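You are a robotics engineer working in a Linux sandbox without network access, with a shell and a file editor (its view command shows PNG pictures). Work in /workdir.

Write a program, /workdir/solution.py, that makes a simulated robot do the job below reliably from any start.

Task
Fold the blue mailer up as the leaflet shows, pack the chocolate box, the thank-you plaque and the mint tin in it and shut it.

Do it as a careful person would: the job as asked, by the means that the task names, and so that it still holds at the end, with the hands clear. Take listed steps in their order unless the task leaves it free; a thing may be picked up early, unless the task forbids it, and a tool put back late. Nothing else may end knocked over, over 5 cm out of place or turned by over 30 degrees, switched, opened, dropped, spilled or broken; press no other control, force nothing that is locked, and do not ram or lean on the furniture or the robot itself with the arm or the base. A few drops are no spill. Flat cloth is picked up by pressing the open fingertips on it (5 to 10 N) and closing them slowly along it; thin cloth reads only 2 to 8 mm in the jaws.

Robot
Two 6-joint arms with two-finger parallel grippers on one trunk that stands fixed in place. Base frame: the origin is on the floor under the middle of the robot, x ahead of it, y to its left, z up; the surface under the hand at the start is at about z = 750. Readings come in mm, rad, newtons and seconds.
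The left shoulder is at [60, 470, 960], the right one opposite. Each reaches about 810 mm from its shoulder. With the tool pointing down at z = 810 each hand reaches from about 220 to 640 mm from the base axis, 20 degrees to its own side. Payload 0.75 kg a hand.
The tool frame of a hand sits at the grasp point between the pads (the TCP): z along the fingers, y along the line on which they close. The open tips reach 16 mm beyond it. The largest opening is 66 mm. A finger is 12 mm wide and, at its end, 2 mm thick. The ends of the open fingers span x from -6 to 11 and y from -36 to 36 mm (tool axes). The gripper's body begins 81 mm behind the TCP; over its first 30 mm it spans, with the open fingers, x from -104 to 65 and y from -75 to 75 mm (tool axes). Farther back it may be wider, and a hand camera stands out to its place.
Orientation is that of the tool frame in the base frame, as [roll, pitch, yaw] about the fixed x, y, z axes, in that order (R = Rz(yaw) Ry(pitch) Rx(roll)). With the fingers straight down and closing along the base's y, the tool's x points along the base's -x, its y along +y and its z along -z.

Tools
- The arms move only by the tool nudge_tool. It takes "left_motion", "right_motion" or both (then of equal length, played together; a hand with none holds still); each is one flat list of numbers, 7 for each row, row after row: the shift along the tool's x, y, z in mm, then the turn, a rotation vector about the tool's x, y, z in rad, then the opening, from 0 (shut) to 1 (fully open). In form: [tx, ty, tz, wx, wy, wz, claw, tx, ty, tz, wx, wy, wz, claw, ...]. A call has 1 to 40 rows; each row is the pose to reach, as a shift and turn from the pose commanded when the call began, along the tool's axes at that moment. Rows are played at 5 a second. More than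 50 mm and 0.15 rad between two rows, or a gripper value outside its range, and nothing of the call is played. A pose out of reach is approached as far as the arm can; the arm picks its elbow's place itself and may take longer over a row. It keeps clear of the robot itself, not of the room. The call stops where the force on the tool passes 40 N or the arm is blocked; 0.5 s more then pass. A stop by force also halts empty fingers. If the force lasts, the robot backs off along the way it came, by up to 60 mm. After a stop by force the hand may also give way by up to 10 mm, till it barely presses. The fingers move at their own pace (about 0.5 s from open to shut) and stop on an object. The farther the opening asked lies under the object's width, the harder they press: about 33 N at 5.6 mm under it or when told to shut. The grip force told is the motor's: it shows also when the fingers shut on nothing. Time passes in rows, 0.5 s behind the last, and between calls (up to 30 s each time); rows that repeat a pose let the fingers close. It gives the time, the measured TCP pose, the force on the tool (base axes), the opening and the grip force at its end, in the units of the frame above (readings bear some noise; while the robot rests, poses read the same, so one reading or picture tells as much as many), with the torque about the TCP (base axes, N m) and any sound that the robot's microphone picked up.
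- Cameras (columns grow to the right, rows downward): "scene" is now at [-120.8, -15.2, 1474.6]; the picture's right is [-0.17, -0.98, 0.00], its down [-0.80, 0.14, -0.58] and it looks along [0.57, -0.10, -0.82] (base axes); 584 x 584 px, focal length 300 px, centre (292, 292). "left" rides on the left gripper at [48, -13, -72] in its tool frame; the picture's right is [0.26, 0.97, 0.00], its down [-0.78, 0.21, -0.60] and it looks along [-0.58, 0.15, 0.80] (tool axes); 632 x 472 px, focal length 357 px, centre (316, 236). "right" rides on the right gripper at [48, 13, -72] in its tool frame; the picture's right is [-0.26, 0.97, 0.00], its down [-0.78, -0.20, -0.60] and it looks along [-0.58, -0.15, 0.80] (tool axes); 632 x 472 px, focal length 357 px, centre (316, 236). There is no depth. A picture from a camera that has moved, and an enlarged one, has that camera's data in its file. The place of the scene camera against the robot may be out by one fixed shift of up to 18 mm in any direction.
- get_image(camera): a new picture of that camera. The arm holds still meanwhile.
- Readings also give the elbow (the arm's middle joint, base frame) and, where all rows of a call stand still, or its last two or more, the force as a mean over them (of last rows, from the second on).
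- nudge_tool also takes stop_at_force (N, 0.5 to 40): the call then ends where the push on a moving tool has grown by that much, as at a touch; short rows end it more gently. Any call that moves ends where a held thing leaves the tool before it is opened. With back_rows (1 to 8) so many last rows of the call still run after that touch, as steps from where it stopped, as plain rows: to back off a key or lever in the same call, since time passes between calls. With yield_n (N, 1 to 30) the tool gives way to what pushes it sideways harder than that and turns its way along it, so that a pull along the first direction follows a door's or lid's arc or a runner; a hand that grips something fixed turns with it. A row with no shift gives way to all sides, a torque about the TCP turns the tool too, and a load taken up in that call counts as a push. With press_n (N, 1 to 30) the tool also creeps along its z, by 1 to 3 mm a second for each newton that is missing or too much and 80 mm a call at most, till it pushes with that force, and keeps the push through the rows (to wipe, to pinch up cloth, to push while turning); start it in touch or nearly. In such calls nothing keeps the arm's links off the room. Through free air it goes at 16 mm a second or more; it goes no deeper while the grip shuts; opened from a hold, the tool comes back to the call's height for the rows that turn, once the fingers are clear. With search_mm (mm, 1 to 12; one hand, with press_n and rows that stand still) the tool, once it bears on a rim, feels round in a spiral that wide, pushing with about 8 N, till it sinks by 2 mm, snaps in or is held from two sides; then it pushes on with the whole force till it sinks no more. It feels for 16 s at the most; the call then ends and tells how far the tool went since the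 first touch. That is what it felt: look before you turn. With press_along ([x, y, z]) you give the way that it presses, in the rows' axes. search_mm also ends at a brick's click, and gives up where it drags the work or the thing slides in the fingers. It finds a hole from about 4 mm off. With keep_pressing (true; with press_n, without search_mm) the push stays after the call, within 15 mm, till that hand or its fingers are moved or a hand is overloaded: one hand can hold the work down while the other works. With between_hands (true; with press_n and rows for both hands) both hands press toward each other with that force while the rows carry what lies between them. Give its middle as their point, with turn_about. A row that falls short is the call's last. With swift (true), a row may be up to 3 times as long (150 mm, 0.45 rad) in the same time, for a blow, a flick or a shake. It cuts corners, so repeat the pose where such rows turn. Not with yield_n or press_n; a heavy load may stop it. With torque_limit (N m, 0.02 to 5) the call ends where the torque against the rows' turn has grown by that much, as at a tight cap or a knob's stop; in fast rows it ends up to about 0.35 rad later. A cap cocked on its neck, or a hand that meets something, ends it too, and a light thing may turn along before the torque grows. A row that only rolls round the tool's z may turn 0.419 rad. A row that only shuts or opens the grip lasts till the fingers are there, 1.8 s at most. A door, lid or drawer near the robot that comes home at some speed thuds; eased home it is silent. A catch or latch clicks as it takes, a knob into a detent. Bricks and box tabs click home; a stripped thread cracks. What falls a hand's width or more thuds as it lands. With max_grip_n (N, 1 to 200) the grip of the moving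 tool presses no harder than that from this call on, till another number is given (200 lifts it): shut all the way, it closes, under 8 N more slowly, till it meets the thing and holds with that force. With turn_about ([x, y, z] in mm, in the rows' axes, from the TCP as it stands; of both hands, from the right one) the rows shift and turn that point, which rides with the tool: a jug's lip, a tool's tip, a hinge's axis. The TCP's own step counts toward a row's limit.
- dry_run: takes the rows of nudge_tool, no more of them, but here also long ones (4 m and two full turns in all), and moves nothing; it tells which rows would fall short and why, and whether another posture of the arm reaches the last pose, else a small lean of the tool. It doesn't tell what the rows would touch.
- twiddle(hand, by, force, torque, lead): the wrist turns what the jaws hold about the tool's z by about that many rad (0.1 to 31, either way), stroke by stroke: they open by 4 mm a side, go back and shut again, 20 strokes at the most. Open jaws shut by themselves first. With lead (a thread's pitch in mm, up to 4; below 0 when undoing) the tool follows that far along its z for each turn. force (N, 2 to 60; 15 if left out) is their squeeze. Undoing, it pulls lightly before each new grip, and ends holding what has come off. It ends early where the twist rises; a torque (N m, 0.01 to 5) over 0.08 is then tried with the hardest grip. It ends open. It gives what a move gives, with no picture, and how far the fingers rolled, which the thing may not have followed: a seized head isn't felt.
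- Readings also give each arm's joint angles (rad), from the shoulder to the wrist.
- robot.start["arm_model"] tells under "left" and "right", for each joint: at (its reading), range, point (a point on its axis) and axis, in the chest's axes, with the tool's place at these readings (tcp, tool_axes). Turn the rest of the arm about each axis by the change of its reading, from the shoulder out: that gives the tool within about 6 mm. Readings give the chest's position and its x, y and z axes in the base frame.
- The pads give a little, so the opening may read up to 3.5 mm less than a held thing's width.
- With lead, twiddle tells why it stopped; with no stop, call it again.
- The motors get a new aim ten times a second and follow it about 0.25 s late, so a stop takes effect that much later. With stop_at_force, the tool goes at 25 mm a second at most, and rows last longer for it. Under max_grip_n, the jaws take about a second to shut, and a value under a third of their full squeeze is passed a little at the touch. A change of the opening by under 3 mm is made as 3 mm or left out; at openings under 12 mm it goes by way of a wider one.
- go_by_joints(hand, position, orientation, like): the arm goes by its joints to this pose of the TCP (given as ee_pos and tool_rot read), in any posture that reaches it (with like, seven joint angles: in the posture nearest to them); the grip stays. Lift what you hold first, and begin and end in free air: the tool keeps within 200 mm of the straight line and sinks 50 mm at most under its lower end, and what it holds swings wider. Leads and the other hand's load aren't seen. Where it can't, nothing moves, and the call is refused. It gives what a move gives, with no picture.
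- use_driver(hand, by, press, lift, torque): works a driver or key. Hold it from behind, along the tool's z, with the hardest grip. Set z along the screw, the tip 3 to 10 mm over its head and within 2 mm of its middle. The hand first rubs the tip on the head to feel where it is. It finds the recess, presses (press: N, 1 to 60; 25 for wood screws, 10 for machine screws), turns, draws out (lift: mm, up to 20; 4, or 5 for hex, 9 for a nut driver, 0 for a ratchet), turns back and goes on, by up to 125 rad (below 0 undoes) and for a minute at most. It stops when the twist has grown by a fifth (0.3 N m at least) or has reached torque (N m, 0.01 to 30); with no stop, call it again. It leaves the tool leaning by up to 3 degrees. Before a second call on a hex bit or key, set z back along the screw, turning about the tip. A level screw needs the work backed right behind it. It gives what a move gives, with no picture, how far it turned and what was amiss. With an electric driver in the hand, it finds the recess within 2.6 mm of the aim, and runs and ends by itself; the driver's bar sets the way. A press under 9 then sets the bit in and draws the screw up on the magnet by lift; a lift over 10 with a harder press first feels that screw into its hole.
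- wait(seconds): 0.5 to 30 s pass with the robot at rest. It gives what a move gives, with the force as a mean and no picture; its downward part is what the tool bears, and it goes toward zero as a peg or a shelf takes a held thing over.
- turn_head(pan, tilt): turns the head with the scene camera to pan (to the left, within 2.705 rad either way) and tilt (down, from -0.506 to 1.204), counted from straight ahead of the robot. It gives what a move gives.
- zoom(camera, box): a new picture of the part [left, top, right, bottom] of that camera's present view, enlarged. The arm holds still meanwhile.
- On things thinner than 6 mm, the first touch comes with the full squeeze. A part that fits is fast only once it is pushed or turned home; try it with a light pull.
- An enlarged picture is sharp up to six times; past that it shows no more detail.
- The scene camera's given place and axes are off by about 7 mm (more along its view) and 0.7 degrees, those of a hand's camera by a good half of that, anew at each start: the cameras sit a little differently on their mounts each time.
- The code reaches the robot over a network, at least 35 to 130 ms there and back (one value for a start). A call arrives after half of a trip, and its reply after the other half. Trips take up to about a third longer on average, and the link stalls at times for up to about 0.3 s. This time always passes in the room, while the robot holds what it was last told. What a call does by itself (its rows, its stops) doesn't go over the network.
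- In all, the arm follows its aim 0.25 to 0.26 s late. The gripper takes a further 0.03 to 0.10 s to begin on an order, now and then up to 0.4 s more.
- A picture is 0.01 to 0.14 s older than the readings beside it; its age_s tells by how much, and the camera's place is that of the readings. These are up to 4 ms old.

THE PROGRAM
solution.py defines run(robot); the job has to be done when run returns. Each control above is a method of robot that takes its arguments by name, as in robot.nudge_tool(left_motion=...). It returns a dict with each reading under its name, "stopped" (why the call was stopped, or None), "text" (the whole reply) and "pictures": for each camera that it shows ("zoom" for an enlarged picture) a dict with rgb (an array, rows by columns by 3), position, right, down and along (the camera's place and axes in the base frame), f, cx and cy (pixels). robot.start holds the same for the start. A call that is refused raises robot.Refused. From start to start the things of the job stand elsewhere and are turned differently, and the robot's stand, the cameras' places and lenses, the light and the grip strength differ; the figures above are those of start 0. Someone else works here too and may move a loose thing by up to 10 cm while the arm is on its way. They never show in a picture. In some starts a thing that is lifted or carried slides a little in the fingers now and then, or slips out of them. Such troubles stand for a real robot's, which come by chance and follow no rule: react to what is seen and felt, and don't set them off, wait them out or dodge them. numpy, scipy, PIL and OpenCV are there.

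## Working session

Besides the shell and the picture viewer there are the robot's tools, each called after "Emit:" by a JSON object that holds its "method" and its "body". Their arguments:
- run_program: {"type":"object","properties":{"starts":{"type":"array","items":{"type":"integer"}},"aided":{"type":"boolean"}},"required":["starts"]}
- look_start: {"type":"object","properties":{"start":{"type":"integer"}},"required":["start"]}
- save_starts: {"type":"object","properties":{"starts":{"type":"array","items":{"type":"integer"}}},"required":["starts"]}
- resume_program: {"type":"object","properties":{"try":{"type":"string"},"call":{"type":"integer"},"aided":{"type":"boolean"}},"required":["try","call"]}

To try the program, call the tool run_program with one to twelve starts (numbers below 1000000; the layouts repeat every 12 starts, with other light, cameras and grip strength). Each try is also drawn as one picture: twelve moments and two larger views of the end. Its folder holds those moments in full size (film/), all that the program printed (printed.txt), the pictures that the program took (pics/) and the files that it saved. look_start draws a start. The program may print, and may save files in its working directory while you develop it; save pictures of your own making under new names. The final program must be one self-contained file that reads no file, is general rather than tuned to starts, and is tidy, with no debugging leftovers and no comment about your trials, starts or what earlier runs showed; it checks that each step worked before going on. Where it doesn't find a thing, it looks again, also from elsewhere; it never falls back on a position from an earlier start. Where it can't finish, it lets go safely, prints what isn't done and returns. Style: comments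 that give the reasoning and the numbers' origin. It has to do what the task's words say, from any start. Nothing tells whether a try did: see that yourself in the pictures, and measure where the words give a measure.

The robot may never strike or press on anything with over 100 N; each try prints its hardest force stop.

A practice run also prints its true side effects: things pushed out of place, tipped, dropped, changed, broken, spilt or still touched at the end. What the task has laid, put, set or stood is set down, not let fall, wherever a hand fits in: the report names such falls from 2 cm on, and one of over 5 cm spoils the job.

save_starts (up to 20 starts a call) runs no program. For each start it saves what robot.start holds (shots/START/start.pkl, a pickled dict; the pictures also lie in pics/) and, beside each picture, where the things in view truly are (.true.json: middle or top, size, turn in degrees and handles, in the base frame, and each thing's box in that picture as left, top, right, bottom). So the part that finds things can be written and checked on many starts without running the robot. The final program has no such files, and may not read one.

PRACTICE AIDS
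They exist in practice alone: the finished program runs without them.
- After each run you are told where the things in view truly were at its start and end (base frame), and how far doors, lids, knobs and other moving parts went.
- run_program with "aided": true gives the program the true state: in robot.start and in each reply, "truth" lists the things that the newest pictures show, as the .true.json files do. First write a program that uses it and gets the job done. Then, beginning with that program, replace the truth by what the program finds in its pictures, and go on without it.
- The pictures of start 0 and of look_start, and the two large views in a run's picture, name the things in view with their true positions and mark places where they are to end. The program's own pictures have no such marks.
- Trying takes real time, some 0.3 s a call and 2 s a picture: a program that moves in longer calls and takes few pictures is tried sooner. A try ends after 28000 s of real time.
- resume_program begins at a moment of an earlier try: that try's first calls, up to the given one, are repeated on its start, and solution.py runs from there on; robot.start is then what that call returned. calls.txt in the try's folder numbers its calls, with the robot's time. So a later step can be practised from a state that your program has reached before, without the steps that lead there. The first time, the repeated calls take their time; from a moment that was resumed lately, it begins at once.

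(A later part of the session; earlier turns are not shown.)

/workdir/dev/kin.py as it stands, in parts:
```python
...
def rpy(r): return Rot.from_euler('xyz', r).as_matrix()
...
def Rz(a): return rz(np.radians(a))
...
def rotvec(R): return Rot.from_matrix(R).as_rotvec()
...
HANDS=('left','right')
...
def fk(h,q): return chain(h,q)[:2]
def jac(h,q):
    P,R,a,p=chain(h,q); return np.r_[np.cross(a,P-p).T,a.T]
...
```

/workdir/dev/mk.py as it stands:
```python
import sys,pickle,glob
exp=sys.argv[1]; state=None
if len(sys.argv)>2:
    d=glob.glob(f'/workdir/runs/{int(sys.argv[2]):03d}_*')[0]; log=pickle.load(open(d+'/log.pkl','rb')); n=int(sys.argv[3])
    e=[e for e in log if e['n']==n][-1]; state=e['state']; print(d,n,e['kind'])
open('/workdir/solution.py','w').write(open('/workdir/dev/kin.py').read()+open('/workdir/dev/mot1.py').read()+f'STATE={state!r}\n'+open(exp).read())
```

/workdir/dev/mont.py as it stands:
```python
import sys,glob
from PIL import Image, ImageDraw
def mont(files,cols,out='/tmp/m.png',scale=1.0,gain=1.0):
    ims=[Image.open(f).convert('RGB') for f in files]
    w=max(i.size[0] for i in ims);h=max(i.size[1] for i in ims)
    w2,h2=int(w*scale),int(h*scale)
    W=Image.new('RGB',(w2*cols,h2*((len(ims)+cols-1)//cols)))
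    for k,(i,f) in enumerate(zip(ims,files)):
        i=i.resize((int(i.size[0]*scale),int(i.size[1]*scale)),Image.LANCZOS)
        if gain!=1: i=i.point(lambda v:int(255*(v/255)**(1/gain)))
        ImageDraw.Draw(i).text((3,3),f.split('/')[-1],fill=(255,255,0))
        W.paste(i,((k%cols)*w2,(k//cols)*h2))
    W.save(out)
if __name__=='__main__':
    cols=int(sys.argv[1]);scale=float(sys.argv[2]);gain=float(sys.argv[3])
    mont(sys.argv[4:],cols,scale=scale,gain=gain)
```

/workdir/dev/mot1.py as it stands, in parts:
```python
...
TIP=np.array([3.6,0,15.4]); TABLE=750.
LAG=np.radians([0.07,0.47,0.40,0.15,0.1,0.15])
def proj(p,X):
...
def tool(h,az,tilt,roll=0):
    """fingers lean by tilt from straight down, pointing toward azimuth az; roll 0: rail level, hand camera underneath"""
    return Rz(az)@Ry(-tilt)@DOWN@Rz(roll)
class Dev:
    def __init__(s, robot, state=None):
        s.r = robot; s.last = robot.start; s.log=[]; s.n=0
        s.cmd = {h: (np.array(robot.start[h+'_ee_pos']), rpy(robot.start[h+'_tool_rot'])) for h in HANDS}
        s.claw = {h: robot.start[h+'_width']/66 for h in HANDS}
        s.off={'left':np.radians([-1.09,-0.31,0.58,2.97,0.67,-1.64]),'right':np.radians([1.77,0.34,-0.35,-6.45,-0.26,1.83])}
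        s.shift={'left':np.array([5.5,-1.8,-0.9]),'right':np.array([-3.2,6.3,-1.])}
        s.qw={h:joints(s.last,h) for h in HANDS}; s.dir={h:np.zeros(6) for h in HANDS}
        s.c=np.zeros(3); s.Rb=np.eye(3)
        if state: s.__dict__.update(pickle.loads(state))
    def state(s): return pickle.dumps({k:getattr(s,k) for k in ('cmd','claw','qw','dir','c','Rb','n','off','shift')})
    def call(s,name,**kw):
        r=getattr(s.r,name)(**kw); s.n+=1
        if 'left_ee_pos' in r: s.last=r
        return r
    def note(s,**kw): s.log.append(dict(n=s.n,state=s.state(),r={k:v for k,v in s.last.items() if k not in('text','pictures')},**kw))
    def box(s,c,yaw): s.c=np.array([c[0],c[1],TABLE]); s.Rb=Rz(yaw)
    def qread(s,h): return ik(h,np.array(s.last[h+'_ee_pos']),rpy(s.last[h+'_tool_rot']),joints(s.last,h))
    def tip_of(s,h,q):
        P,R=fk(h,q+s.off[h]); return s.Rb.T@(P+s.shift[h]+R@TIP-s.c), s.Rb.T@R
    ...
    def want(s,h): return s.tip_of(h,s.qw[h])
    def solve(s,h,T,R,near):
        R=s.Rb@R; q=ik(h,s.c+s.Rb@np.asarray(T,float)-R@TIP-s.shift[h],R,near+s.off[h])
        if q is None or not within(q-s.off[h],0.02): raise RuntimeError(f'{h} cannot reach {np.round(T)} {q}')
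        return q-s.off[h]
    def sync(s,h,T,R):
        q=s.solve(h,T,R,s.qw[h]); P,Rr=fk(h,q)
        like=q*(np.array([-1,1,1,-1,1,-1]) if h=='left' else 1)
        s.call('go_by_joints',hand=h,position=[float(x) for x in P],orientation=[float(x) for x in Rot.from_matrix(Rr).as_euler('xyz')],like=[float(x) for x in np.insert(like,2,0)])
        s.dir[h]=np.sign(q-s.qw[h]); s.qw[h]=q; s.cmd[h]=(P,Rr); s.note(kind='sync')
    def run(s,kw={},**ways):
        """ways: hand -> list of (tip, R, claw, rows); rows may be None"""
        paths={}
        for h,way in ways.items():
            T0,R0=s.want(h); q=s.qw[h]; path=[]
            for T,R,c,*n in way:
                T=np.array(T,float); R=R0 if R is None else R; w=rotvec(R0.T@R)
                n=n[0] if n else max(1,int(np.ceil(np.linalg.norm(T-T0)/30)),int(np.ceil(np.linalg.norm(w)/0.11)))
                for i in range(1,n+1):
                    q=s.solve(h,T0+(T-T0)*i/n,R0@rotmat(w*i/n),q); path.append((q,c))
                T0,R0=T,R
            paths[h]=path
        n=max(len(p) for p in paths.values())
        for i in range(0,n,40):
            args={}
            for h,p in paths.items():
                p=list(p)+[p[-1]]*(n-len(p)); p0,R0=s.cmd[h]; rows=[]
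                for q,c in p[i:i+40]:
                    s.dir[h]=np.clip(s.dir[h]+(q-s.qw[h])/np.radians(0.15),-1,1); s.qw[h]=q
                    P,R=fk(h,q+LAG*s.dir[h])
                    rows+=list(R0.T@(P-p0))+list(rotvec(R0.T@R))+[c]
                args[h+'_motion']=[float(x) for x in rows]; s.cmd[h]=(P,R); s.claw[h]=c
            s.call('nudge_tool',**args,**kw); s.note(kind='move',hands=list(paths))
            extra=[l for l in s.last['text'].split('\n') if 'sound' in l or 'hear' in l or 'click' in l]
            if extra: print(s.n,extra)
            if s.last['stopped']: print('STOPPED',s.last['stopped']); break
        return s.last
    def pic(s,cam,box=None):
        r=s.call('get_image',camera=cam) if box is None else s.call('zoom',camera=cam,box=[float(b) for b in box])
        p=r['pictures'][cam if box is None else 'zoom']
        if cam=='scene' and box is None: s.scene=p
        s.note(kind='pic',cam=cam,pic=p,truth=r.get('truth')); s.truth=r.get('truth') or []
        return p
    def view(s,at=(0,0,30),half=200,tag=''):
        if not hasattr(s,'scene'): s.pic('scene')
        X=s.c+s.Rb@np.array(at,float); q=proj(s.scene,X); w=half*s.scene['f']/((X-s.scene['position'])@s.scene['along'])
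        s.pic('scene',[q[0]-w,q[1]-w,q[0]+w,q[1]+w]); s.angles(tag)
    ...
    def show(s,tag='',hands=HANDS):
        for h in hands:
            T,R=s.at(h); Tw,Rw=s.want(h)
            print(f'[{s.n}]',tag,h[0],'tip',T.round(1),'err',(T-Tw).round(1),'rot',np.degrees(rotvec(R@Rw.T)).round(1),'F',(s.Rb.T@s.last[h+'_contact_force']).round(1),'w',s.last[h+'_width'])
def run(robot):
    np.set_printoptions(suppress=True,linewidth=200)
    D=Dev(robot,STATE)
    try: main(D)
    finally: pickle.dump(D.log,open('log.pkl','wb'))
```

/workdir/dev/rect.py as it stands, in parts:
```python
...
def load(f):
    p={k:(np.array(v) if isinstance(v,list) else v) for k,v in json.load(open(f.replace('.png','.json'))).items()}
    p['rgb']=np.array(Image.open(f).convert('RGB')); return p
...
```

```bash
cd /workdir; head -12 runs/006_start2/printed.txt; python3 dev/mont.py 2 1.3 1.5 runs/006_start2/pics/*zoom.png; python3 -c "
import pickle,numpy as np
for e in pickle.load(open('runs/006_start2/log.pkl','rb')):
    if e['kind']!='pic': print(e['n'],e['r']['time_s'],e['r']['left_joint angles'],e['r']['right_joint angles'],e['r']['left_torque'],e['r']['right_torque'])"
```

```text
[2]  l tip [ 0.7 79.9 83.2] err [  0.7   4.9 -16.8] rot [1.9 0.6 0.7] F [  1.8 -10.4  -3.1] w 66.0
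[2]  r tip [ -26.3 -307.9  219.5] err [ 0.3 -0.3  0.1] rot [-0.1 -0.1 -0. ] F [-0.6 -0.2 -0.2] w 66.0
[3]  l tip [ 0.6 80.3 83.3] err [  0.6   5.3 -16.7] rot [1.9 0.6 0.6] F [ 2.2 -7.8 -3.1] w 66.0
[3]  r tip [ -0.5 -76.   97.8] err [-0.5 -1.  -2.2] rot [-0.1  0.5 -0. ] F [-1.   0.2  2.1] w 66.0
[4]  l tip [ 0.4 81.4  6.5] err [ 0.4  6.4 -5.5] rot [1.1 0.1 0.3] F [-1.9 11.3 13.9] w 0.0
[4]  r tip [ -4.4 -77.8   6. ] err [-4.4 -2.8 -6. ] rot [-0.6  0.9  0.3] F [-3.8 -1.4  7.6] w 0.0
[5] 6 l tip [ 1.2 78.3  6.4] err [1.2 3.3 0.4] rot [ 0.2 -0.   0.5] F [-2.5 13.9 19.2] w 0.0
[5] 6 r tip [ -2.1 -76.5   5.5] err [-2.1 -1.5 -0.5] rot [0.1 0.2 0. ] F [-11.5  -6.   19.6] w 0.0
[6] 3 l tip [ 1.4 76.5  6.3] err [1.4 1.5 3.3] rot [ 0.1 -0.1  0.2] F [-4.1 15.7 21.9] w 0.0
[6] 3 r tip [ -0.6 -75.7   5.5] err [-0.6 -0.7  2.5] rot [0.3 0.1 0. ] F [-13.5  -7.5  22.3] w 0.0
[7] 0 l tip [ 1.8 75.1  6.2] err [1.8 0.1 6.2] rot [-0.2 -0.3  0.2] F [-2.7 15.7 23.3] w 0.0
[7] 0 r tip [  1.6 -74.3   5.6] err [1.6 0.7 5.6] rot [ 0.6 -0.3 -0.2] F [-14.   -8.2  23.2] w 0.0
2 3.5 [1.068, 0.44, 0.0, 1.815, -0.222, 0.311, 0.36] [0.298, 0.042, 0.0, 1.773, 0.0, 1.342, 0.297] [0.19, 0.09, 0.06] [0.11, -0.09, -0.04]
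3 5.4 [1.068, 0.438, 0.0, 1.817, -0.223, 0.311, 0.36] [0.66, 0.222, 0.0, 2.128, 0.951, 0.356, -1.223] [0.2, 0.1, 0.08] [0.04, 0.14, 0.04]
4 6.7 [1.07, 0.613, 0.0, 1.85, -0.728, 0.112, 0.867] [0.661, 0.471, 0.0, 2.161, 1.799, 0.26, -2.112] [0.26, 0.04, 0.14] [-0.19, -0.05, -0.01]
5 7.7 [1.068, 0.618, 0.0, 1.848, -0.838, 0.099, 0.979] [0.66, 0.476, 0.0, 2.161, 1.88, 0.267, -2.19] [0.31, 0.02, 0.15] [-0.29, 0.06, -0.02]
6 8.7 [1.07, 0.621, 0.0, 1.843, -0.862, 0.098, 0.998] [0.66, 0.482, 0.0, 2.157, 1.901, 0.271, -2.21] [0.34, 0.01, 0.14] [-0.3, 0.04, 0.02]
7 9.6 [1.07, 0.625, 0.0, 1.84, -0.885, 0.096, 1.021] [0.661, 0.485, 0.0, 2.152, 1.927, 0.271, -2.232] [0.31, 0.05, 0.13] [0.0, 0.13, 0.12]
8 10.6 [1.068, 0.63, 0.0, 1.833, -0.895, 0.094, 1.031] [0.661, 0.489, 0.0, 2.15, 1.951, 0.271, -2.257] [0.33, 0.04, 0.17] [-0.26, 0.07, 0.0]
9 11.6 [1.068, 0.634, 0.0, 1.829, -1.005, 0.086, 1.145] [0.661, 0.492, 0.0, 2.149, 1.983, 0.276, -2.29] [0.32, 0.05, 0.1] [-0.31, 0.12, 0.03]
10 12.7 [1.068, 0.635, 0.0, 1.829, -1.087, 0.079, 1.227] [0.663, 0.494, 0.0, 2.145, 1.984, 0.281, -2.288] [0.01, -0.07, 0.0] [0.11, 0.02, -0.06]
13 14.2 [1.016, 0.616, 0.0, 1.868, -1.086, 0.007, 1.136] [0.707, 0.506, 0.0, 2.107, 2.068, 0.213, -2.271] [-0.15, 0.08, -0.1] [0.12, -0.01, 0.14]
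```

View /tmp/m.png

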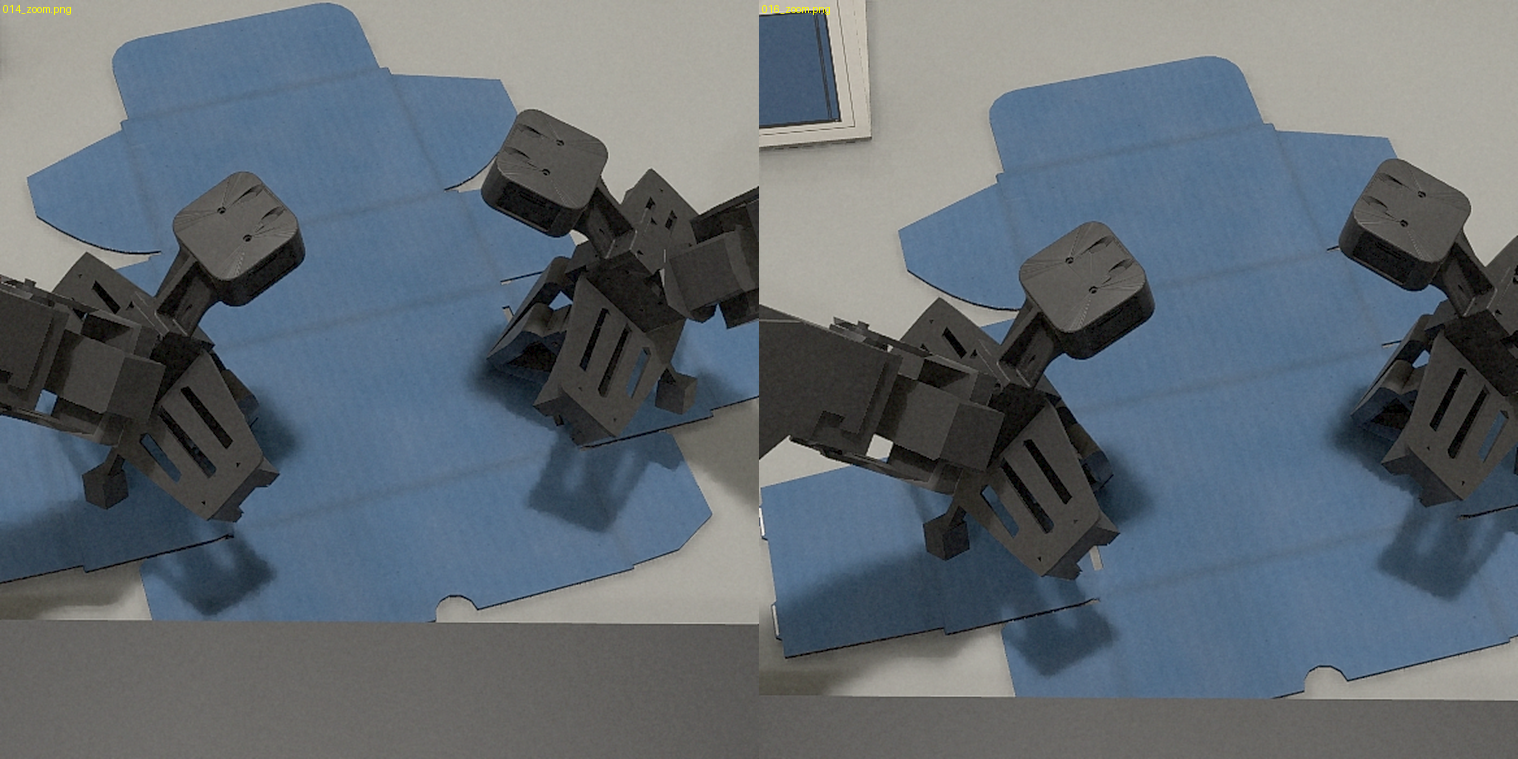

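```bash
cd /workdir; cat > /tmp/e.py <<'EOF'
def main(D):
    global LAG
    LAG=LAG*0
    h='right'
    def rep(tag):
        q=D.qread(h); J=jac(h,q)
        print(tag,D.last['time_s'],'q-qc',np.degrees(q-D.qw[h]).round(2),'err',(fk(h,q)[0]-fk(h,D.qw[h])[0]).round(1),'F',D.last[h+'_contact_force'],D.last[h+'_torque'])
    def jm(dq,n,tag=None):
        q0=D.qw[h]; q1=q0+np.radians(dq)
        D.run(**{h:[(*D.tip_of(h,q0+(q1-q0)*i/n),1,1) for i in range(1,n+1)]}); rep(tag or str(dq)+' '+str(n))
    D.qw[h]=D.qread(h)
    D.call('wait',seconds=2); rep('wait')
    for j in range(6):
        e=np.eye(6)[j].astype(int)
        for d,n in ((4,2),(1,2),(-1,2),(-1,2),(-6,3),(3,8)): jm(e*d,n)
    D.call('wait',seconds=3); rep('wait')
    for k in range(2):
        for dz,n in ((-80,3),(80,3),(-80,16),(80,16)):
            T,R=D.want(h); D.run(**{h:[(T+[0,0,dz],R,1,n)]}); rep(f'dz {dz} {n}')
            if k: D.call('wait',seconds=2); rep('wait')
    T,R=D.want(h)
    D.sync(h,T+[-50,100,-100],R); rep('sync'); print(D.last['text'][:300]); D.call('wait',seconds=2); rep('wait')
    for dz,n in ((-40,3),(40,3)):
        T,R=D.want(h); D.run(**{h:[(T+[0,0,dz],R,1,n)]}); rep(f'dz {dz} {n}')
    print(D.call('dry_run',right_motion=[0,0,0,0,0,0,1.,0,0,900.,0,0,0,1.])['text'])
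EOF
python3 dev/mk.py /tmp/e.py
```

```text
(no output)
```

Emit:
{"method": "run_program", "body": {"starts": [2]}}

```text
start 2: the program ran to its end; ended at 86 s after 55 calls; force stops 0; side effects: none; picture: runs/007_start2/film.png
truly, at the start (base frame, mm): blue mailer middle [346.0, -65.0, 751.0], turned -74.0 degrees; chocolate box middle [434.0, 375.0, 758.0], turned -63.0 degrees; blue mailer inside top [350.0, -64.0, 753.0], turned -74.0 degrees; thank-you plaque middle [287.0, -351.0, 758.0], turned -83.0 degrees; mint tin middle [449.0, -361.0, 758.0], turned -79.0 degrees; blue mailer left outer wall middle [309.0, 66.0, 751.0], turned to -0.0 degrees (shut 90.0, open 0.0); blue mailer left back ear middle [402.0, 76.0, 751.0], turned to 0.0 degrees (shut 90.0, open 0.0); blue mailer right inner wall middle [405.0, -274.0, 751.0], turned to 0.0 degrees (shut 90.0, open 0.0); blue mailer left wall top middle [297.0, 105.0, 751.0], turned to 0.0 degrees (shut 90.0, open 0.0); blue mailer back wall middle [436.0, -39.0, 751.0], turned to -0.0 degrees (shut 90.0, open 0.0); blue mailer right wall top middle [394.0, -235.0, 751.0], turned to 0.0 degrees (shut 90.0, open 0.0); blue mailer left inner wall middle [286.0, 144.0, 751.0], turned to 0.0 degrees (shut 90.0, open 0.0); blue mailer left front ear middle [224.0, 25.0, 751.0], turned to -0.0 degrees (shut 90.0, open 0.0); blue mailer left lid wing middle [493.0, 96.0, 751.0], turned to 0.0 degrees (shut 90.0, open 0.0); blue mailer front wall middle [256.0, -91.0, 751.0], turned to -0.0 degrees (shut 90.0, open 0.0); blue mailer right outer wall middle [383.0, -196.0, 751.0], turned to -0.0 degrees (shut 90.0, open 0.0)
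truly, at the end (base frame, mm): blue mailer middle [346.0, -65.0, 751.0], turned -74.0 degrees; chocolate box middle [434.0, 375.0, 758.0], turned -63.0 degrees; blue mailer inside top [350.0, -64.0, 753.0], turned -74.0 degrees; thank-you plaque middle [287.0, -351.0, 758.0], turned -83.0 degrees; mint tin middle [449.0, -361.0, 758.0], turned -79.0 degrees; blue mailer right inner wall middle [405.0, -274.0, 751.0], turned to 0.0 degrees (shut 90.0, open 0.0); blue mailer right wall top middle [394.0, -235.0, 751.0], turned to 0.0 degrees (shut 90.0, open 0.0); blue mailer right outer wall middle [383.0, -196.0, 751.0], turned to -0.0 degrees (shut 90.0, open 0.0); blue mailer right front ear middle [290.0, -206.0, 751.0], turned to -0.0 degrees (shut 90.0, open 0.0); blue mailer right back ear middle [468.0, -155.0, 751.0], turned to 0.0 degrees (shut 90.0, open 0.0); blue mailer front wall middle [256.0, -91.0, 751.0], turned to -0.0 degrees (shut 90.0, open 0.0); blue mailer left outer wall middle [309.0, 66.0, 751.0], turned to -0.0 degrees (shut 90.0, open 0.0); blue mailer left back ear middle [402.0, 76.0, 751.0], turned to 0.0 degrees (shut 90.0, open 0.0); blue mailer left wall top middle [297.0, 105.0, 751.0], turned to 0.0 degrees (shut 90.0, open 0.0); blue mailer back wall middle [436.0, -39.0, 751.0], turned to -0.0 degrees (shut 90.0, open 0.0); blue mailer left inner wall middle [286.0, 144.0, 751.0], turned to 0.0 degrees (shut 90.0, open 0.0)
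truly, parts that move: blue mailer left outer wall turns from 90 (shut) to 0 (open) degrees: -0 at the start, -0 to -0 on the way, -0 at the end; blue mailer left back ear turns from 90 (shut) to 0 (open) degrees: 0 at the start, 0 to 0 on the way, 0 at the end; blue mailer right inner wall turns from 90 (shut) to 0 (open) degrees: 0 at the start, 0 to 0 on the way, 0 at the end; blue mailer left wall top turns from 90 (shut) to 0 (open) degrees: 0 at the start, 0 to 0 on the way, 0 at the end; blue mailer back wall turns from 90 (shut) to 0 (open) degrees: -0 at the start, -0 to -0 on the way, -0 at the end; blue mailer right wall top turns from 90 (shut) to 0 (open) degrees: 0 at the start, 0 to 0 on the way, 0 at the end; blue mailer left inner wall turns from 90 (shut) to 0 (open) degrees: 0 at the start, 0 to 0 on the way, 0 at the end; blue mailer left front ear turns from 90 (shut) to 0 (open) degrees: -0 at the start, -0 to -0 on the way, -0 at the end
 -0.12  0.05 -0.04 -0.04 -0.23] err [-0.1 -0.2  0.5] F [1.3, 0.1, 1.8] [-0.13, 0.13, 0.04]
wait 50.0 q-qc [ 0.02 -0.1   0.05 -0.04 -0.06 -0.2 ] err [-0.1 -0.   0.4] F [1.1, 0.4, 0.4] [-0.15, 0.14, 0.04]
dz -80 3 51.3 q-qc [ 0.03 -0.48 -0.35  0.05  0.31 -0.21] err [1.3 0.7 4.6] F [0.2, 1.2, 3.7] [0.02, 0.14, -0.03]
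dz 80 3 52.5 q-qc [ 0.    1.08 -0.17 -0.23  0.3   0.16] err [ 0.4 -0.7 -5.9] F [0.3, 0.5, -4.0] [-0.02, -0.12, 0.03]
dz -80 16 56.3 q-qc [ 0.01 -0.48 -0.26 -0.09  0.21  0.23] err [1.3 0.1 4.2] F [1.0, 0.2, 3.4] [0.02, 0.18, -0.04]
dz 80 16 60.1 q-qc [ 0.15  0.98  0.41 -0.38 -0.13  0.64] err [-1.  -0.7 -8.2] F [1.7, 1.2, -4.2] [0.09, -0.18, 0.0]
dz -80 3 61.3 q-qc [ 0.01 -0.26 -0.69  0.3   0.54 -0.46] err [2.1 1.6 4.8] F [-0.1, 0.9, 2.2] [0.02, 0.14, -0.03]
wait 63.8 q-qc [-0.02 -0.24 -0.48  0.29  0.31 -0.49] err [1.7 1.3 3.7] F [1.1, 0.1, 2.3] [0.03, 0.15, 0.02]
dz 80 3 65.0 q-qc [-0.04  1.    0.28  0.02 -0.26  0.24] err [-0.  -0.2 -7.7] F [1.3, 1.3, -3.9] [-0.01, -0.15, -0.01]
wait 67.6 q-qc [-0.06  0.93  0.11  0.   -0.08  0.23] err [ 0.2 -0.3 -6.4] F [0.7, 0.2, -2.6] [0.02, -0.14, 0.01]
dz -80 16 71.4 q-qc [ 0.01 -0.41 -0.4   0.07  0.35  0.05] err [1.4 0.7 4.4] F [0.7, -0.4, 3.2] [0.03, 0.2, -0.02]
wait 73.9 q-qc [ 0.03 -0.16 -0.37  0.03  0.32  0.08] err [1.1 0.6 2.7] F [-0.5, -0.6, 1.9] [-0.01, 0.17, -0.01]
dz 80 16 77.7 q-qc [ 0.04  1.11  0.15 -0.27  0.2   0.39] err [-0.8 -0.9 -7.7] F [1.4, 0.8, -4.1] [0.0, -0.18, 0.0]
wait 80.3 q-qc [ 0.08  1.    0.11 -0.3   0.24  0.43] err [-0.8 -0.8 -6.8] F [2.5, -0.2, -3.7] [0.0, -0.17, 0.01]
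sync 81.4 q-qc [-0.    0.05  0.15  0.01  0.01 -0.05] err [-0.8 -0.6 -0.9] F [0.1, 0.6, 3.9] [-0.02, 0.15, -0.02]
time_s: 81.4
left_ee_pos: [350.3, 32.7, 988.5]
left_tool_rot: [3.122, -0.007, 3.134]
left_contact_force: [1.0, -0.1, 0.4]
left_torque: [-0.03, 0.02, -0.03]
left_width: 66.0
left_finger_force: 0.0
left_joint angles: [0.986, 0.654, 0.0, 0.827, -0.005, 1.679, 0.979]
left_elbow: [186.8, 278.0, 1162.0]
r
wait 84.0 q-qc [-0.02  0.08  0.32  0.09 -0.1   0.  ] err [-1.5 -0.9 -1.8] F [-0.4, -0.1, 2.9] [-0.03, 0.18, -0.03]
dz -40 3 85.2 q-qc [-0.01 -0.1   0.45  0.5  -0.21 -0.39] err [-2.5 -0.1 -1.2] F [1.2, 0.5, 2.9] [-0.09, 0.17, 0.0]
dz 40 3 86.3 q-qc [-0.01  1.4   0.75 -0.14 -0.12  0.26] err [ -4.9  -4.  -11.7] F [0.8, 0.6, -3.9] [0.09, -0.13, 0.02]
right hand would fall short: row 2 (row 2: joint 2 at its end (1 is at the shoulder); short by 527.0 mm and 0.0 rad; no clear posture reaches the last pose from here)
```

```bash
cd /workdir; cat runs/007_start2/printed.txt
```

```text
wait 2.6 q-qc [ 0.01  0.02 -0.03 -0.11  0.04  0.04] err [ 0.1 -0.3 -0. ] F [-1.5, 0.2, -1.5] [0.12, -0.1, 0.02]
[4 0 0 0 0 0] 2 3.6 q-qc [ 0.19 -0.16  0.21 -0.14 -0.13  0.21] err [-0.8  0.4 -0.1] F [-1.6, -0.7, 0.2] [0.08, -0.02, -0.04]
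[1 0 0 0 0 0] 2 4.6 q-qc [-0.14 -0.14  0.15 -0.18 -0.2   0.2 ] err [ 0.5 -1.4  0.1] F [0.8, 1.1, 1.4] [-0.12, 0.15, -0.01]
[-1  0  0  0  0  0] 2 5.5 q-qc [ 0.09 -0.07  0.13 -0.07 -0.27 -0.07] err [ 0.2  0.4 -0.2] F [3.7, 1.9, 2.5] [-0.13, 0.16, 0.03]
[-1  0  0  0  0  0] 2 6.5 q-qc [ 0.19 -0.1   0.15  0.   -0.04  0.15] err [-1.   0.9 -0.1] F [1.1, 0.3, 1.1] [-0.15, 0.16, 0.03]
[-6  0  0  0  0  0] 3 7.7 q-qc [ 0.19  0.07 -0.03  0.   -0.04  0.18] err [ 0.   1.3 -0.3] F [1.5, -0.3, 1.1] [0.06, 0.12, -0.03]
[3 0 0 0 0 0] 8 9.9 q-qc [ 0.14  0.04  0.   -0.11 -0.02  0.46] err [-0.1  0.5 -0.3] F [-0.5, -0.6, 0.0] [0.09, -0.1, -0.02]
[0 4 0 0 0 0] 2 10.9 q-qc [ 0.21 -0.28  0.09 -0.07  0.06  0.06] err [-0.9  0.8  1.4] F [-6.1, -1.7, -1.4] [0.0, -0.21, 0.0]
[0 1 0 0 0 0] 2 11.9 q-qc [ 0.23 -0.3   0.07 -0.17  0.08  0.25] err [-0.9  0.7  1.6] F [-4.1, 0.0, 0.5] [-0.08, 0.09, 0.02]
[ 0 -1  0  0  0  0] 2 12.9 q-qc [ 0.1   0.69 -0.14  0.07  0.34  0.  ] err [-0.7  0.6 -3.6] F [-3.2, -1.5, -2.3] [0.01, -0.17, -0.02]
[ 0 -1  0  0  0  0] 2 13.8 q-qc [ 0.1   0.99 -0.15 -0.01  0.23  0.04] err [-0.2  0.6 -5.5] F [2.6, 0.6, -3.4] [0.11, -0.13, 0.0]
[ 0 -6  0  0  0  0] 3 15.0 q-qc [ 0.09  0.78 -0.16 -0.06  0.01  0.1 ] err [ 1.1  0.7 -4. ] F [6.3, 1.7, 0.4] [0.08, 0.0, 0.03]
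[0 3 0 0 0 0] 8 17.2 q-qc [ 0.04 -0.41 -0.19  0.01 -0.01 -0.07] err [0.6 0.5 3.5] F [-0.6, -0.1, 0.9] [-0.06, 0.03, 0.05]
[0 0 4 0 0 0] 2 18.2 q-qc [ 0.01 -0.39 -0.5  -0.01 -0.   -0.02] err [2.3 0.8 4.6] F [0.6, 0.0, 2.5] [-0.02, -0.17, 0.0]
[0 0 1 0 0 0] 2 19.2 q-qc [ 0.03 -0.37 -0.34  0.13 -0.14 -0.18] err [1.9 1.2 3.7] F [0.6, 0.3, 2.8] [-0.1, 0.05, 0.02]
[ 0  0 -1  0  0  0] 2 20.2 q-qc [ 0.01 -0.24  0.25 -0.01  0.06 -0.04] err [-1.5 -0.4  0.2] F [-6.5, -2.9, -1.9] [0.12, -0.14, -0.02]
[ 0  0 -1  0  0  0] 2 21.1 q-qc [-0.   -0.15  0.4   0.03 -0.02 -0.05] err [-1.9 -0.5 -1. ] F [-4.0, -0.4, -1.1] [0.01, 0.07, 0.0]
[ 0  0 -6  0  0  0] 3 22.3 q-qc [ 0.03 -0.19  0.63  0.04 -0.09 -0.05] err [-2.6 -0.5 -2.1] F [-4.8, -0.5, -3.2] [0.05, -0.15, -0.03]
[0 0 3 0 0 0] 8 24.5 q-qc [ 0.02 -0.22 -0.14 -0.04 -0.16 -0.09] err [1.1 0.3 2.1] F [1.3, 0.0, 0.9] [-0.04, -0.13, 0.0]
[0 0 0 4 0 0] 2 25.5 q-qc [ 0.03 -0.19 -0.16 -0.45 -0.02  0.18] err [ 1.1 -1.1  1.9] F [2.6, 0.8, 1.4] [-0.07, 0.13, 0.04]
[0 0 0 1 0 0] 2 26.5 q-qc [ 0.01 -0.16 -0.12 -0.26 -0.03 -0.04] err [ 0.8 -0.7  1.5] F [2.7, 0.8, 2.1] [-0.12, 0.05, 0.01]
[ 0  0  0 -1  0  0] 2 27.5 q-qc [-0.01 -0.22 -0.05  0.14 -0.16  0.17] err [0.6 0.6 1.7] F [1.9, -0.4, 2.5] [0.03, 0.2, -0.02]
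[ 0  0  0 -1  0  0] 2 28.4 q-qc [ 0.01 -0.14 -0.06 -0.02  0.03 -0.06] err [0.1 0.1 1.2] F [0.6, -0.1, -0.3] [0.01, 0.12, 0.04]
[ 0  0  0 -6  0  0] 3 29.6 q-qc [ 0.08 -0.2  -0.02  0.21 -0.03  0.22] err [-0.2  1.2  1.4] F [1.1, 0.2, 0.7] [0.1, -0.08, -0.02]
[0 0 0 3 0 0] 8 31.8 q-qc [ 0.09 -0.17 -0.09 -0.44  0.21  0.26] err [-0.1 -1.   1.5] F [-1.5, -0.7, -0.1] [-0.05, -0.19, 0.05]
[0 0 0 0 4 0] 2 32.8 q-qc [ 0.05 -0.18 -0.02 -0.02 -0.14  0.02] err [0.4 0.4 1.1] F [-2.5, -0.4, -0.9] [0.09, -0.16, 0.0]
[0 0 0 0 1 0] 2 33.8 q-qc [ 0.09 -0.12 -0.06 -0.14 -0.4   0.11] err [1.5 0.5 0.9] F [2.4, 0.9, 1.4] [0.03, -0.15, 0.0]
[ 0  0  0  0 -1  0] 2 34.8 q-qc [ 0.07 -0.06 -0.16  0.05  0.45  0.07] err [-1.   0.3  1.2] F [-0.9, 0.0, 0.6] [-0.1, 0.16, -0.01]
[ 0  0  0  0 -1  0] 2 35.8 q-qc [ 0.05 -0.11 -0.07  0.09  0.21  0.07] err [-0.6  0.5  1.1] F [-0.5, -0.4, 1.9] [-0.04, 0.19, 0.0]
[ 0  0  0  0 -6  0] 3 37.0 q-qc [ 0.07 -0.08 -0.1   0.02  0.48  0.11] err [-1.3  0.1  1. ] F [-0.7, -0.4, 0.1] [0.04, 0.16, -0.04]
[0 0 0 0 3 0] 8 39.1 q-qc [ 0.1  -0.1  -0.05 -0.16  0.02  0.19] err [0.1 0.1 0.9] F [-0.4, 0.2, -0.8] [0.02, -0.16, 0.03]
[0 0 0 0 0 4] 2 40.1 q-qc [ 0.05 -0.09 -0.06 -0.05  0.18 -0.03] err [-0.4 -0.   0.9] F [1.0, 0.5, 1.5] [0.03, 0.19, -0.03]
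[0 0 0 0 0 1] 2 41.1 q-qc [ 0.02 -0.15  0.03 -0.13 -0.06 -0.07] err [ 0.1 -0.3  0.8] F [0.7, -0.4, 1.3] [-0.02, 0.2, 0.03]
[ 0  0  0  0  0 -1] 2 42.1 q-qc [-0.06 -0.16  0.06 -0.03 -0.13  0.14] err [ 0.2 -0.4  0.7] F [0.3, -0.2, 1.7] [-0.01, 0.15, -0.07]
[ 0  0  0  0  0 -1] 2 43.1 q-qc [-0.06 -0.08 -0.03 -0.1   0.04  0.36] err [ 0.2 -0.7  0.7] F [-0.9, -0.1, -0.2] [0.11, -0.18, -0.04]
[ 0  0  0  0  0 -6] 3 44.3 q-qc [ 0.05 -0.05 -0.04 -0.01  0.2   0.24] err [-0.6  0.1  0.5] F [0.1, 0.2, 0.7] [0.05, 0.12, -0.06]
[0 0 0 0 0 3] 8 46.5 q-qc [-0.01 -0.12  0.05 -0.04 -0.04 -0.23] err [-0.1 -0.2  0.5] F [1.3, 0.1, 1.8] [-0.13, 0.13, 0.04]
wait 50.0 q-qc [ 0.02 -0.1   0.05 -0.04 -0.06 -0.2 ] err [-0.1 -0.   0.4] F [1.1, 0.4, 0.4] [-0.15, 0.14, 0.04]
dz -80 3 51.3 q-qc [ 0.03 -0.48 -0.35  0.05  0.31 -0.21] err [1.3 0.7 4.6] F [0.2, 1.2, 3.7] [0.02, 0.14, -0.03]
dz 80 3 52.5 q-qc [ 0.    1.08 -0.17 -0.23  0.3   0.16] err [ 0.4 -0.7 -5.9] F [0.3, 0.5, -4.0] [-0.02, -0.12, 0.03]
dz -80 16 56.3 q-qc [ 0.01 -0.48 -0.26 -0.09  0.21  0.23] err [1.3 0.1 4.2] F [1.0, 0.2, 3.4] [0.02, 0.18, -0.04]
dz 80 16 60.1 q-qc [ 0.15  0.98  0.41 -0.38 -0.13  0.64] err [-1.  -0.7 -8.2] F [1.7, 1.2, -4.2] [0.09, -0.18, 0.0]
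dz -80 3 61.3 q-qc [ 0.01 -0.26 -0.69  0.3   0.54 -0.46] err [2.1 1.6 4.8] F [-0.1, 0.9, 2.2] [0.02, 0.14, -0.03]
wait 63.8 q-qc [-0.02 -0.24 -0.48  0.29  0.31 -0.49] err [1.7 1.3 3.7] F [1.1, 0.1, 2.3] [0.03, 0.15, 0.02]
dz 80 3 65.0 q-qc [-0.04  1.    0.28  0.02 -0.26  0.24] err [-0.  -0.2 -7.7] F [1.3, 1.3, -3.9] [-0.01, -0.15, -0.01]
wait 67.6 q-qc [-0.06  0.93  0.11  0.   -0.08  0.23] err [ 0.2 -0.3 -6.4] F [0.7, 0.2, -2.6] [0.02, -0.14, 0.01]
dz -80 16 71.4 q-qc [ 0.01 -0.41 -0.4   0.07  0.35  0.05] err [1.4 0.7 4.4] F [0.7, -0.4, 3.2] [0.03, 0.2, -0.02]
wait 73.9 q-qc [ 0.03 -0.16 -0.37  0.03  0.32  0.08] err [1.1 0.6 2.7] F [-0.5, -0.6, 1.9] [-0.01, 0.17, -0.01]
dz 80 16 77.7 q-qc [ 0.04  1.11  0.15 -0.27  0.2   0.39] err [-0.8 -0.9 -7.7] F [1.4, 0.8, -4.1] [0.0, -0.18, 0.0]
wait 80.3 q-qc [ 0.08  1.    0.11 -0.3   0.24  0.43] err [-0.8 -0.8 -6.8] F [2.5, -0.2, -3.7] [0.0, -0.17, 0.01]
sync 81.4 q-qc [-0.    0.05  0.15  0.01  0.01 -0.05] err [-0.8 -0.6 -0.9] F [0.1, 0.6, 3.9] [-0.02, 0.15, -0.02]
time_s: 81.4
left_ee_pos: [350.3, 32.7, 988.5]
left_tool_rot: [3.122, -0.007, 3.134]
left_contact_force: [1.0, -0.1, 0.4]
left_torque: [-0.03, 0.02, -0.03]
left_width: 66.0
left_finger_force: 0.0
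left_joint angles: [0.986, 0.654, 0.0, 0.827, -0.005, 1.679, 0.979]
left_elbow: [186.8, 278.0, 1162.0]
r
wait 84.0 q-qc [-0.02  0.08  0.32  0.09 -0.1   0.  ] err [-1.5 -0.9 -1.8] F [-0.4, -0.1, 2.9] [-0.03, 0.18, -0.03]
dz -40 3 85.2 q-qc [-0.01 -0.1   0.45  0.5  -0.21 -0.39] err [-2.5 -0.1 -1.2] F [1.2, 0.5, 2.9] [-0.09, 0.17, 0.0]
dz 40 3 86.3 q-qc [-0.01  1.4   0.75 -0.14 -0.12  0.26] err [ -4.9  -4.  -11.7] F [0.8, 0.6, -3.9] [0.09, -0.13, 0.02]
right hand would fall short: row 2 (row 2: joint 2 at its end (1 is at the shoulder); short by 527.0 mm and 0.0 rad; no clear posture reaches the last pose from here)
```

```bash
cd /workdir; python3 - <<'EOF'
s=open('dev/mot1.py').read()
s=s.replace("LAG=np.radians([0.07,0.47,0.40,0.15,0.1,0.15])","LAG=np.radians([0.08,0.56,0.38,0.25,0.22,0.15])")
s=s.replace("s.c=np.zeros(3); s.Rb=np.eye(3)\n","s.c=np.zeros(3); s.Rb=np.eye(3); s.bias={h:np.zeros(6) for h in HANDS}\n")
s=s.replace("'off','shift')","'off','shift','bias')")
s=s.replace("P,R=fk(h,q+LAG*s.dir[h])","P,R=fk(h,q+LAG*s.dir[h]+s.bias[h])")
s=s.replace("""print('STOPPED',s.last['stopped']); break""","""
                print('STOPPED',s.last['stopped'])
                for h in paths: s.cmd[h]=(np.array(s.last[h+'_ee_pos']),rpy(s.last[h+'_tool_rot'])); s.qw[h]=s.qread(h); s.dir[h]*=0; s.bias[h]*=0
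                s.note(kind='stop'); break""")
s=s.replace("    def pic(s,cam,box=None):","""    def jway(s,h,T,R,c):
        q0=s.qw[h]; q1=s.solve(h,T,R,np.array([0,0,1,0,1,0.]))
        for n in range(1,200):
            path=[s.tip_of(h,q0+(q1-q0)*i/n) for i in range(n+1)]
            if all(np.linalg.norm(a[0]-b[0])<35 and np.linalg.norm(rotvec(a[1].T@b[1]))<0.12 for a,b in zip(path,path[1:])): break
        return [(T,R,c,1) for T,R in path[1:]]
    def learn(s,*hands,gain=0.7):
        for h in hands or HANDS: s.bias[h]=s.bias[h]+gain*(s.qw[h]-s.qread(h))
        s.note(kind='learn')
    def qs(s):
        for h in HANDS: print(h,s.last[h+'_joint angles'],'bias',np.degrees(s.bias[h]).round(2))
    def pic(s,cam,box=None):""")
open('dev/mot1.py','w').write(s)
EOF
cat > /tmp/e.py <<'EOF'
def main(D):
    D.call('turn_head',pan=0.,tilt=0.95)
    D.box([346,-65],15.8)
    RL=tool('left',-70,12); RR=tool('right',50,12)
    D.run(left=D.jway('left',[0,130,100],RL,0),right=D.jway('right',[0,-130,100],RR,0)); D.show(); D.learn()
    D.run(left=[([0,130,40],RL,0)],right=[([0,-130,40],RR,0)]); D.show(); D.learn()
    for z in (12,4,-4,-10):
        D.run(left=[([0,130,z],RL,0,2)],right=[([0,-130,z],RR,0,2)]); D.show(z)
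    D.qs()
    L=[];R=[]
    for f in np.linspace(0,1,16)[1:]:
        c=D.Rb.T@np.array([44,65,0.])*f; M=Rz(-15.8*f)
        L.append((c+M@[0,130,-10],M@RL,0,1)); R.append((c+M@[0,-130,-10],M@RR,0,1))
    D.run(left=L,right=R); D.box([390,0],0); D.show('dragged')
    D.run(left=[([0,130,40],RL,0)],right=[([0,-130,40],RR,0)]); D.show()
    D.view(half=300)
EOF
python3 dev/mk.py /tmp/e.py
```

```text
(no output)
```

Emit:
{"method": "run_program", "body": {"starts": [2], "aided": true}}

```text
start 2: the program ran to its end; ended at 12 s after 11 calls; force stops 1, the hardest at 40 N; side effects: none; picture: runs/008_start2/film.png
truly, at the start (base frame, mm): blue mailer middle [346.0, -65.0, 751.0], turned -74.0 degrees; chocolate box middle [434.0, 375.0, 758.0], turned -63.0 degrees; blue mailer inside top [350.0, -64.0, 753.0], turned -74.0 degrees; thank-you plaque middle [287.0, -351.0, 758.0], turned -83.0 degrees; mint tin middle [449.0, -361.0, 758.0], turned -79.0 degrees; blue mailer left outer wall middle [309.0, 66.0, 751.0], turned to -0.0 degrees (shut 90.0, open 0.0); blue mailer left back ear middle [402.0, 76.0, 751.0], turned to 0.0 degrees (shut 90.0, open 0.0); blue mailer right inner wall middle [405.0, -274.0, 751.0], turned to 0.0 degrees (shut 90.0, open 0.0); blue mailer left wall top middle [297.0, 105.0, 751.0], turned to 0.0 degrees (shut 90.0, open 0.0); blue mailer back wall middle [436.0, -39.0, 751.0], turned to -0.0 degrees (shut 90.0, open 0.0); blue mailer right wall top middle [394.0, -235.0, 751.0], turned to 0.0 degrees (shut 90.0, open 0.0); blue mailer left inner wall middle [286.0, 144.0, 751.0], turned to 0.0 degrees (shut 90.0, open 0.0); blue mailer left front ear middle [224.0, 25.0, 751.0], turned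 to -0.0 degrees (shut 90.0, open 0.0); blue mailer left lid wing middle [493.0, 96.0, 751.0], turned to 0.0 degrees (shut 90.0, open 0.0); blue mailer front wall middle [256.0, -91.0, 751.0], turned to -0.0 degrees (shut 90.0, open 0.0); blue mailer right outer wall middle [383.0, -196.0, 751.0], turned to -0.0 degrees (shut 90.0, open 0.0)
truly, at the end (base frame, mm): blue mailer middle [352.0, -63.0, 752.0], turned -73.0 degrees; chocolate box middle [434.0, 375.0, 758.0], turned -63.0 degrees; blue mailer inside top [356.0, -62.0, 753.0], turned -73.0 degrees; thank-you plaque middle [287.0, -351.0, 758.0], turned -83.0 degrees; mint tin middle [449.0, -361.0, 758.0], turned -79.0 degrees; blue mailer left back ear middle [405.0, 79.0, 752.0], turned to 0.0 degrees (shut 90.0, open 0.0); blue mailer right outer wall middle [392.0, -193.0, 751.0], turned to -0.0 degrees (shut 90.0, open 0.0); blue mailer right back ear middle [476.0, -151.0, 752.0], turned to 0.0 degrees (shut 90.0, open 0.0); blue mailer left wall top middle [299.0, 106.0, 752.0], turned to 0.5 degrees (shut 90.0, open 0.0); blue mailer left outer wall middle [312.0, 67.0, 751.0], turned to -0.0 degrees (shut 90.0, open 0.0); blue mailer left inner wall middle [288.0, 144.0, 752.0], turned to 0.0 degrees (shut 90.0, open 0.0); blue mailer right wall top middle [405.0, -232.0, 752.0], turned to 0.7 degrees (shut 90.0, open 0.0); blue mailer left lid wing middle [495.0, 102.0, 752.0], turned to 0.0 degrees (shut 90.0, open 0.0); blue mailer back wall middle [442.0, -35.0, 751.0], turned to -0.0 degrees (shut 90.0, open 0.0); blue mailer right front ear middle [299.0, -206.0, 752.0], turned to 0.0 degrees (shut 90.0, open 0.0); blue mailer front wall middle [263.0, -91.0, 752.0], turned to 0.1 degrees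 (shut 90.0, open 0.0)
truly, parts that move: blue mailer left outer wall turns from 90 (shut) to 0 (open) degrees: -0 at the start, -0 to -0 on the way, -0 at the end; blue mailer left back ear turns from 90 (shut) to 0 (open) degrees: 0 at the start, 0 to 0 on the way, 0 at the end; blue mailer right inner wall turns from 90 (shut) to 0 (open) degrees: 0 at the start, 0 to 0.1 on the way, 0.1 at the end; blue mailer left wall top turns from 90 (shut) to 0 (open) degrees: 0 at the start, 0 to 0.5 on the way, 0.5 at the end; blue mailer back wall turns from 90 (shut) to 0 (open) degrees: -0 at the start, -0 to -0 on the way, -0 at the end; blue mailer right wall top turns from 90 (shut) to 0 (open) degrees: 0 at the start, 0 to 0.7 on the way, 0.7 at the end; blue mailer left inner wall turns from 90 (shut) to 0 (open) degrees: 0 at the start, 0 to 0 on the way, 0 at the end; blue mailer left front ear turns from 90 (shut) to 0 (open) degrees: -0 at the start, -0 to -0 on the way, 0 at the end
[2]  l tip [  0.2 131.1  97.6] err [ 0.2  1.1 -2.4] rot [0.1 0.1 0.2] F [  2.6 -11.   -1.7] w 0.0
[2]  r tip [  -0.3 -131.    98.1] err [-0.3 -1.  -1.9] rot [-0.4  0.2 -0.1] F [ 1.5 -0.1  3.8] w 0.0
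[3]  l tip [ -0.1 129.6  43.3] err [-0.1 -0.4  3.3] rot [-0.1 -0.2 -0.1] F [-0.3 -3.4  3.2] w 0.0
[3]  r tip [   0.4 -130.4   39.8] err [ 0.4 -0.4 -0.2] rot [-0.2 -0.1 -0. ] F [1.1 0.3 3.4] w 0.0
[4] 12 l tip [ -0.2 129.4  12.2] err [-0.2 -0.6  0.2] rot [-0.2 -0.2 -0.3] F [ 0.3 -1.6  3.1] w 0.0
[4] 12 r tip [  -0.3 -130.1   10.9] err [-0.3 -0.1 -1.1] rot [0.1 0.1 0.6] F [0.4 0.9 3.3] w 0.0
[5] 4 l tip [ -0.5 130.    4.3] err [-0.5 -0.   0.3] rot [-0.1 -0.  -0.4] F [-0.6 -0.9  4.2] w 0.0
[5] 4 r tip [  -0.1 -131.2    4.2] err [-0.1 -1.2  0.2] rot [-0.2  0.1  0.1] F [0.8 0.4 2.6] w 0.0
[6] -4 l tip [  0.3 128.6   3.7] err [ 0.3 -1.4  7.7] rot [-0.5 -0.2 -0.5] F [-3.1 11.6 20.2] w 0.0
[6] -4 r tip [   1.2 -131.5    3.7] err [ 1.2 -1.5  7.7] rot [ 0.1 -0.1  0.2] F [-8.9 -5.1 23.3] w 0.0
[7] -10 l tip [  0.9 128.2   3.5] err [ 0.9 -1.8 13.5] rot [-0.6 -0.2 -0.1] F [-4.2 16.  26.5] w 0.0
[7] -10 r tip [   3.6 -131.9    3.2] err [ 3.6 -1.9 13.2] rot [ 0.4 -0.6  0.2] F [-13.4  -7.7  33.1] w 0.0
left [1.018, 0.607, 0.0, 1.728, 0.017, 0.572, 0.087] bias [ 0.01  0.19 -0.18 -0.14  0.01  0.2 ]
right [0.614, 0.492, 0.0, 1.953, 0.325, 0.515, -0.716] bias [-0.09 -0.19  0.02  0.63  0.03 -0.58]
STOPPED stopped in row 3 (right hand): the force on the tool passed its limit at 40 N (the readings are from after the stop); the commanded pose is now the measured one
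[8] dragged l tip [-76.4  58.1   4.5] err [0. 0. 0.] rot [0. 0. 0.] F [-2.1  3.6  1.8] w 0.0
[8] dragged r tip [   1.8 -187.5    4.1] err [0. 0. 0.] rot [0. 0. 0.] F [1.6 1.6 0.7] w 0.0
[9]  l tip [ -2.5 132.7  35.9] err [-2.5  2.7 -4.1] rot [0.5 0.7 0. ] F [-1.1 -0.1 -5.9] w 0.0
[9]  r tip [  -1.8 -133.    37.9] err [-1.8 -3.  -2.1] rot [-0.5  0.3  0.3] F [-5.2 -5.8  2.1] w 0.0
[11]  box [352.0, -63.0, 752.0] 17.0 tilt 0 bw=-0 fw=0 lbe=0 liw=0 lwing=0 low=-0 lwt=0 rbe=0 rfe=0 row=-0 rwt=1
```

```bash
cd /workdir; cat > /tmp/e.py <<'EOF'
def main(D):
    RL=tool('left',-70,12); RR=tool('right',50,12)
    for z in (2,0):
        D.run(left=[([0,130,z],RL,0,2)],right=[([0,-130,z],RR,0,2)]); D.show(z)
    fs=np.linspace(0,1,17)[1:]
    for k in range(4):
        L=[];R=[]
        for f in fs[k*4:k*4+4]:
            c=D.Rb.T@np.array([44,65,0.])*f; M=Rz(-15.8*f)
            L.append((c+M@[0,130,0],M@RL,0,1)); R.append((c+M@[0,-130,0],M@RR,0,1))
        D.run(left=L,right=R); D.show('drag')
    D.box([390,0],0); D.show('dragged')
    D.run(left=[([0,130,40],RL,0)],right=[([0,-130,40],RR,0)]); D.show()
    D.view(half=300)
EOF
python3 dev/mk.py /tmp/e.py 8 5
```

```text
/workdir/runs/008_start2 5 move
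```

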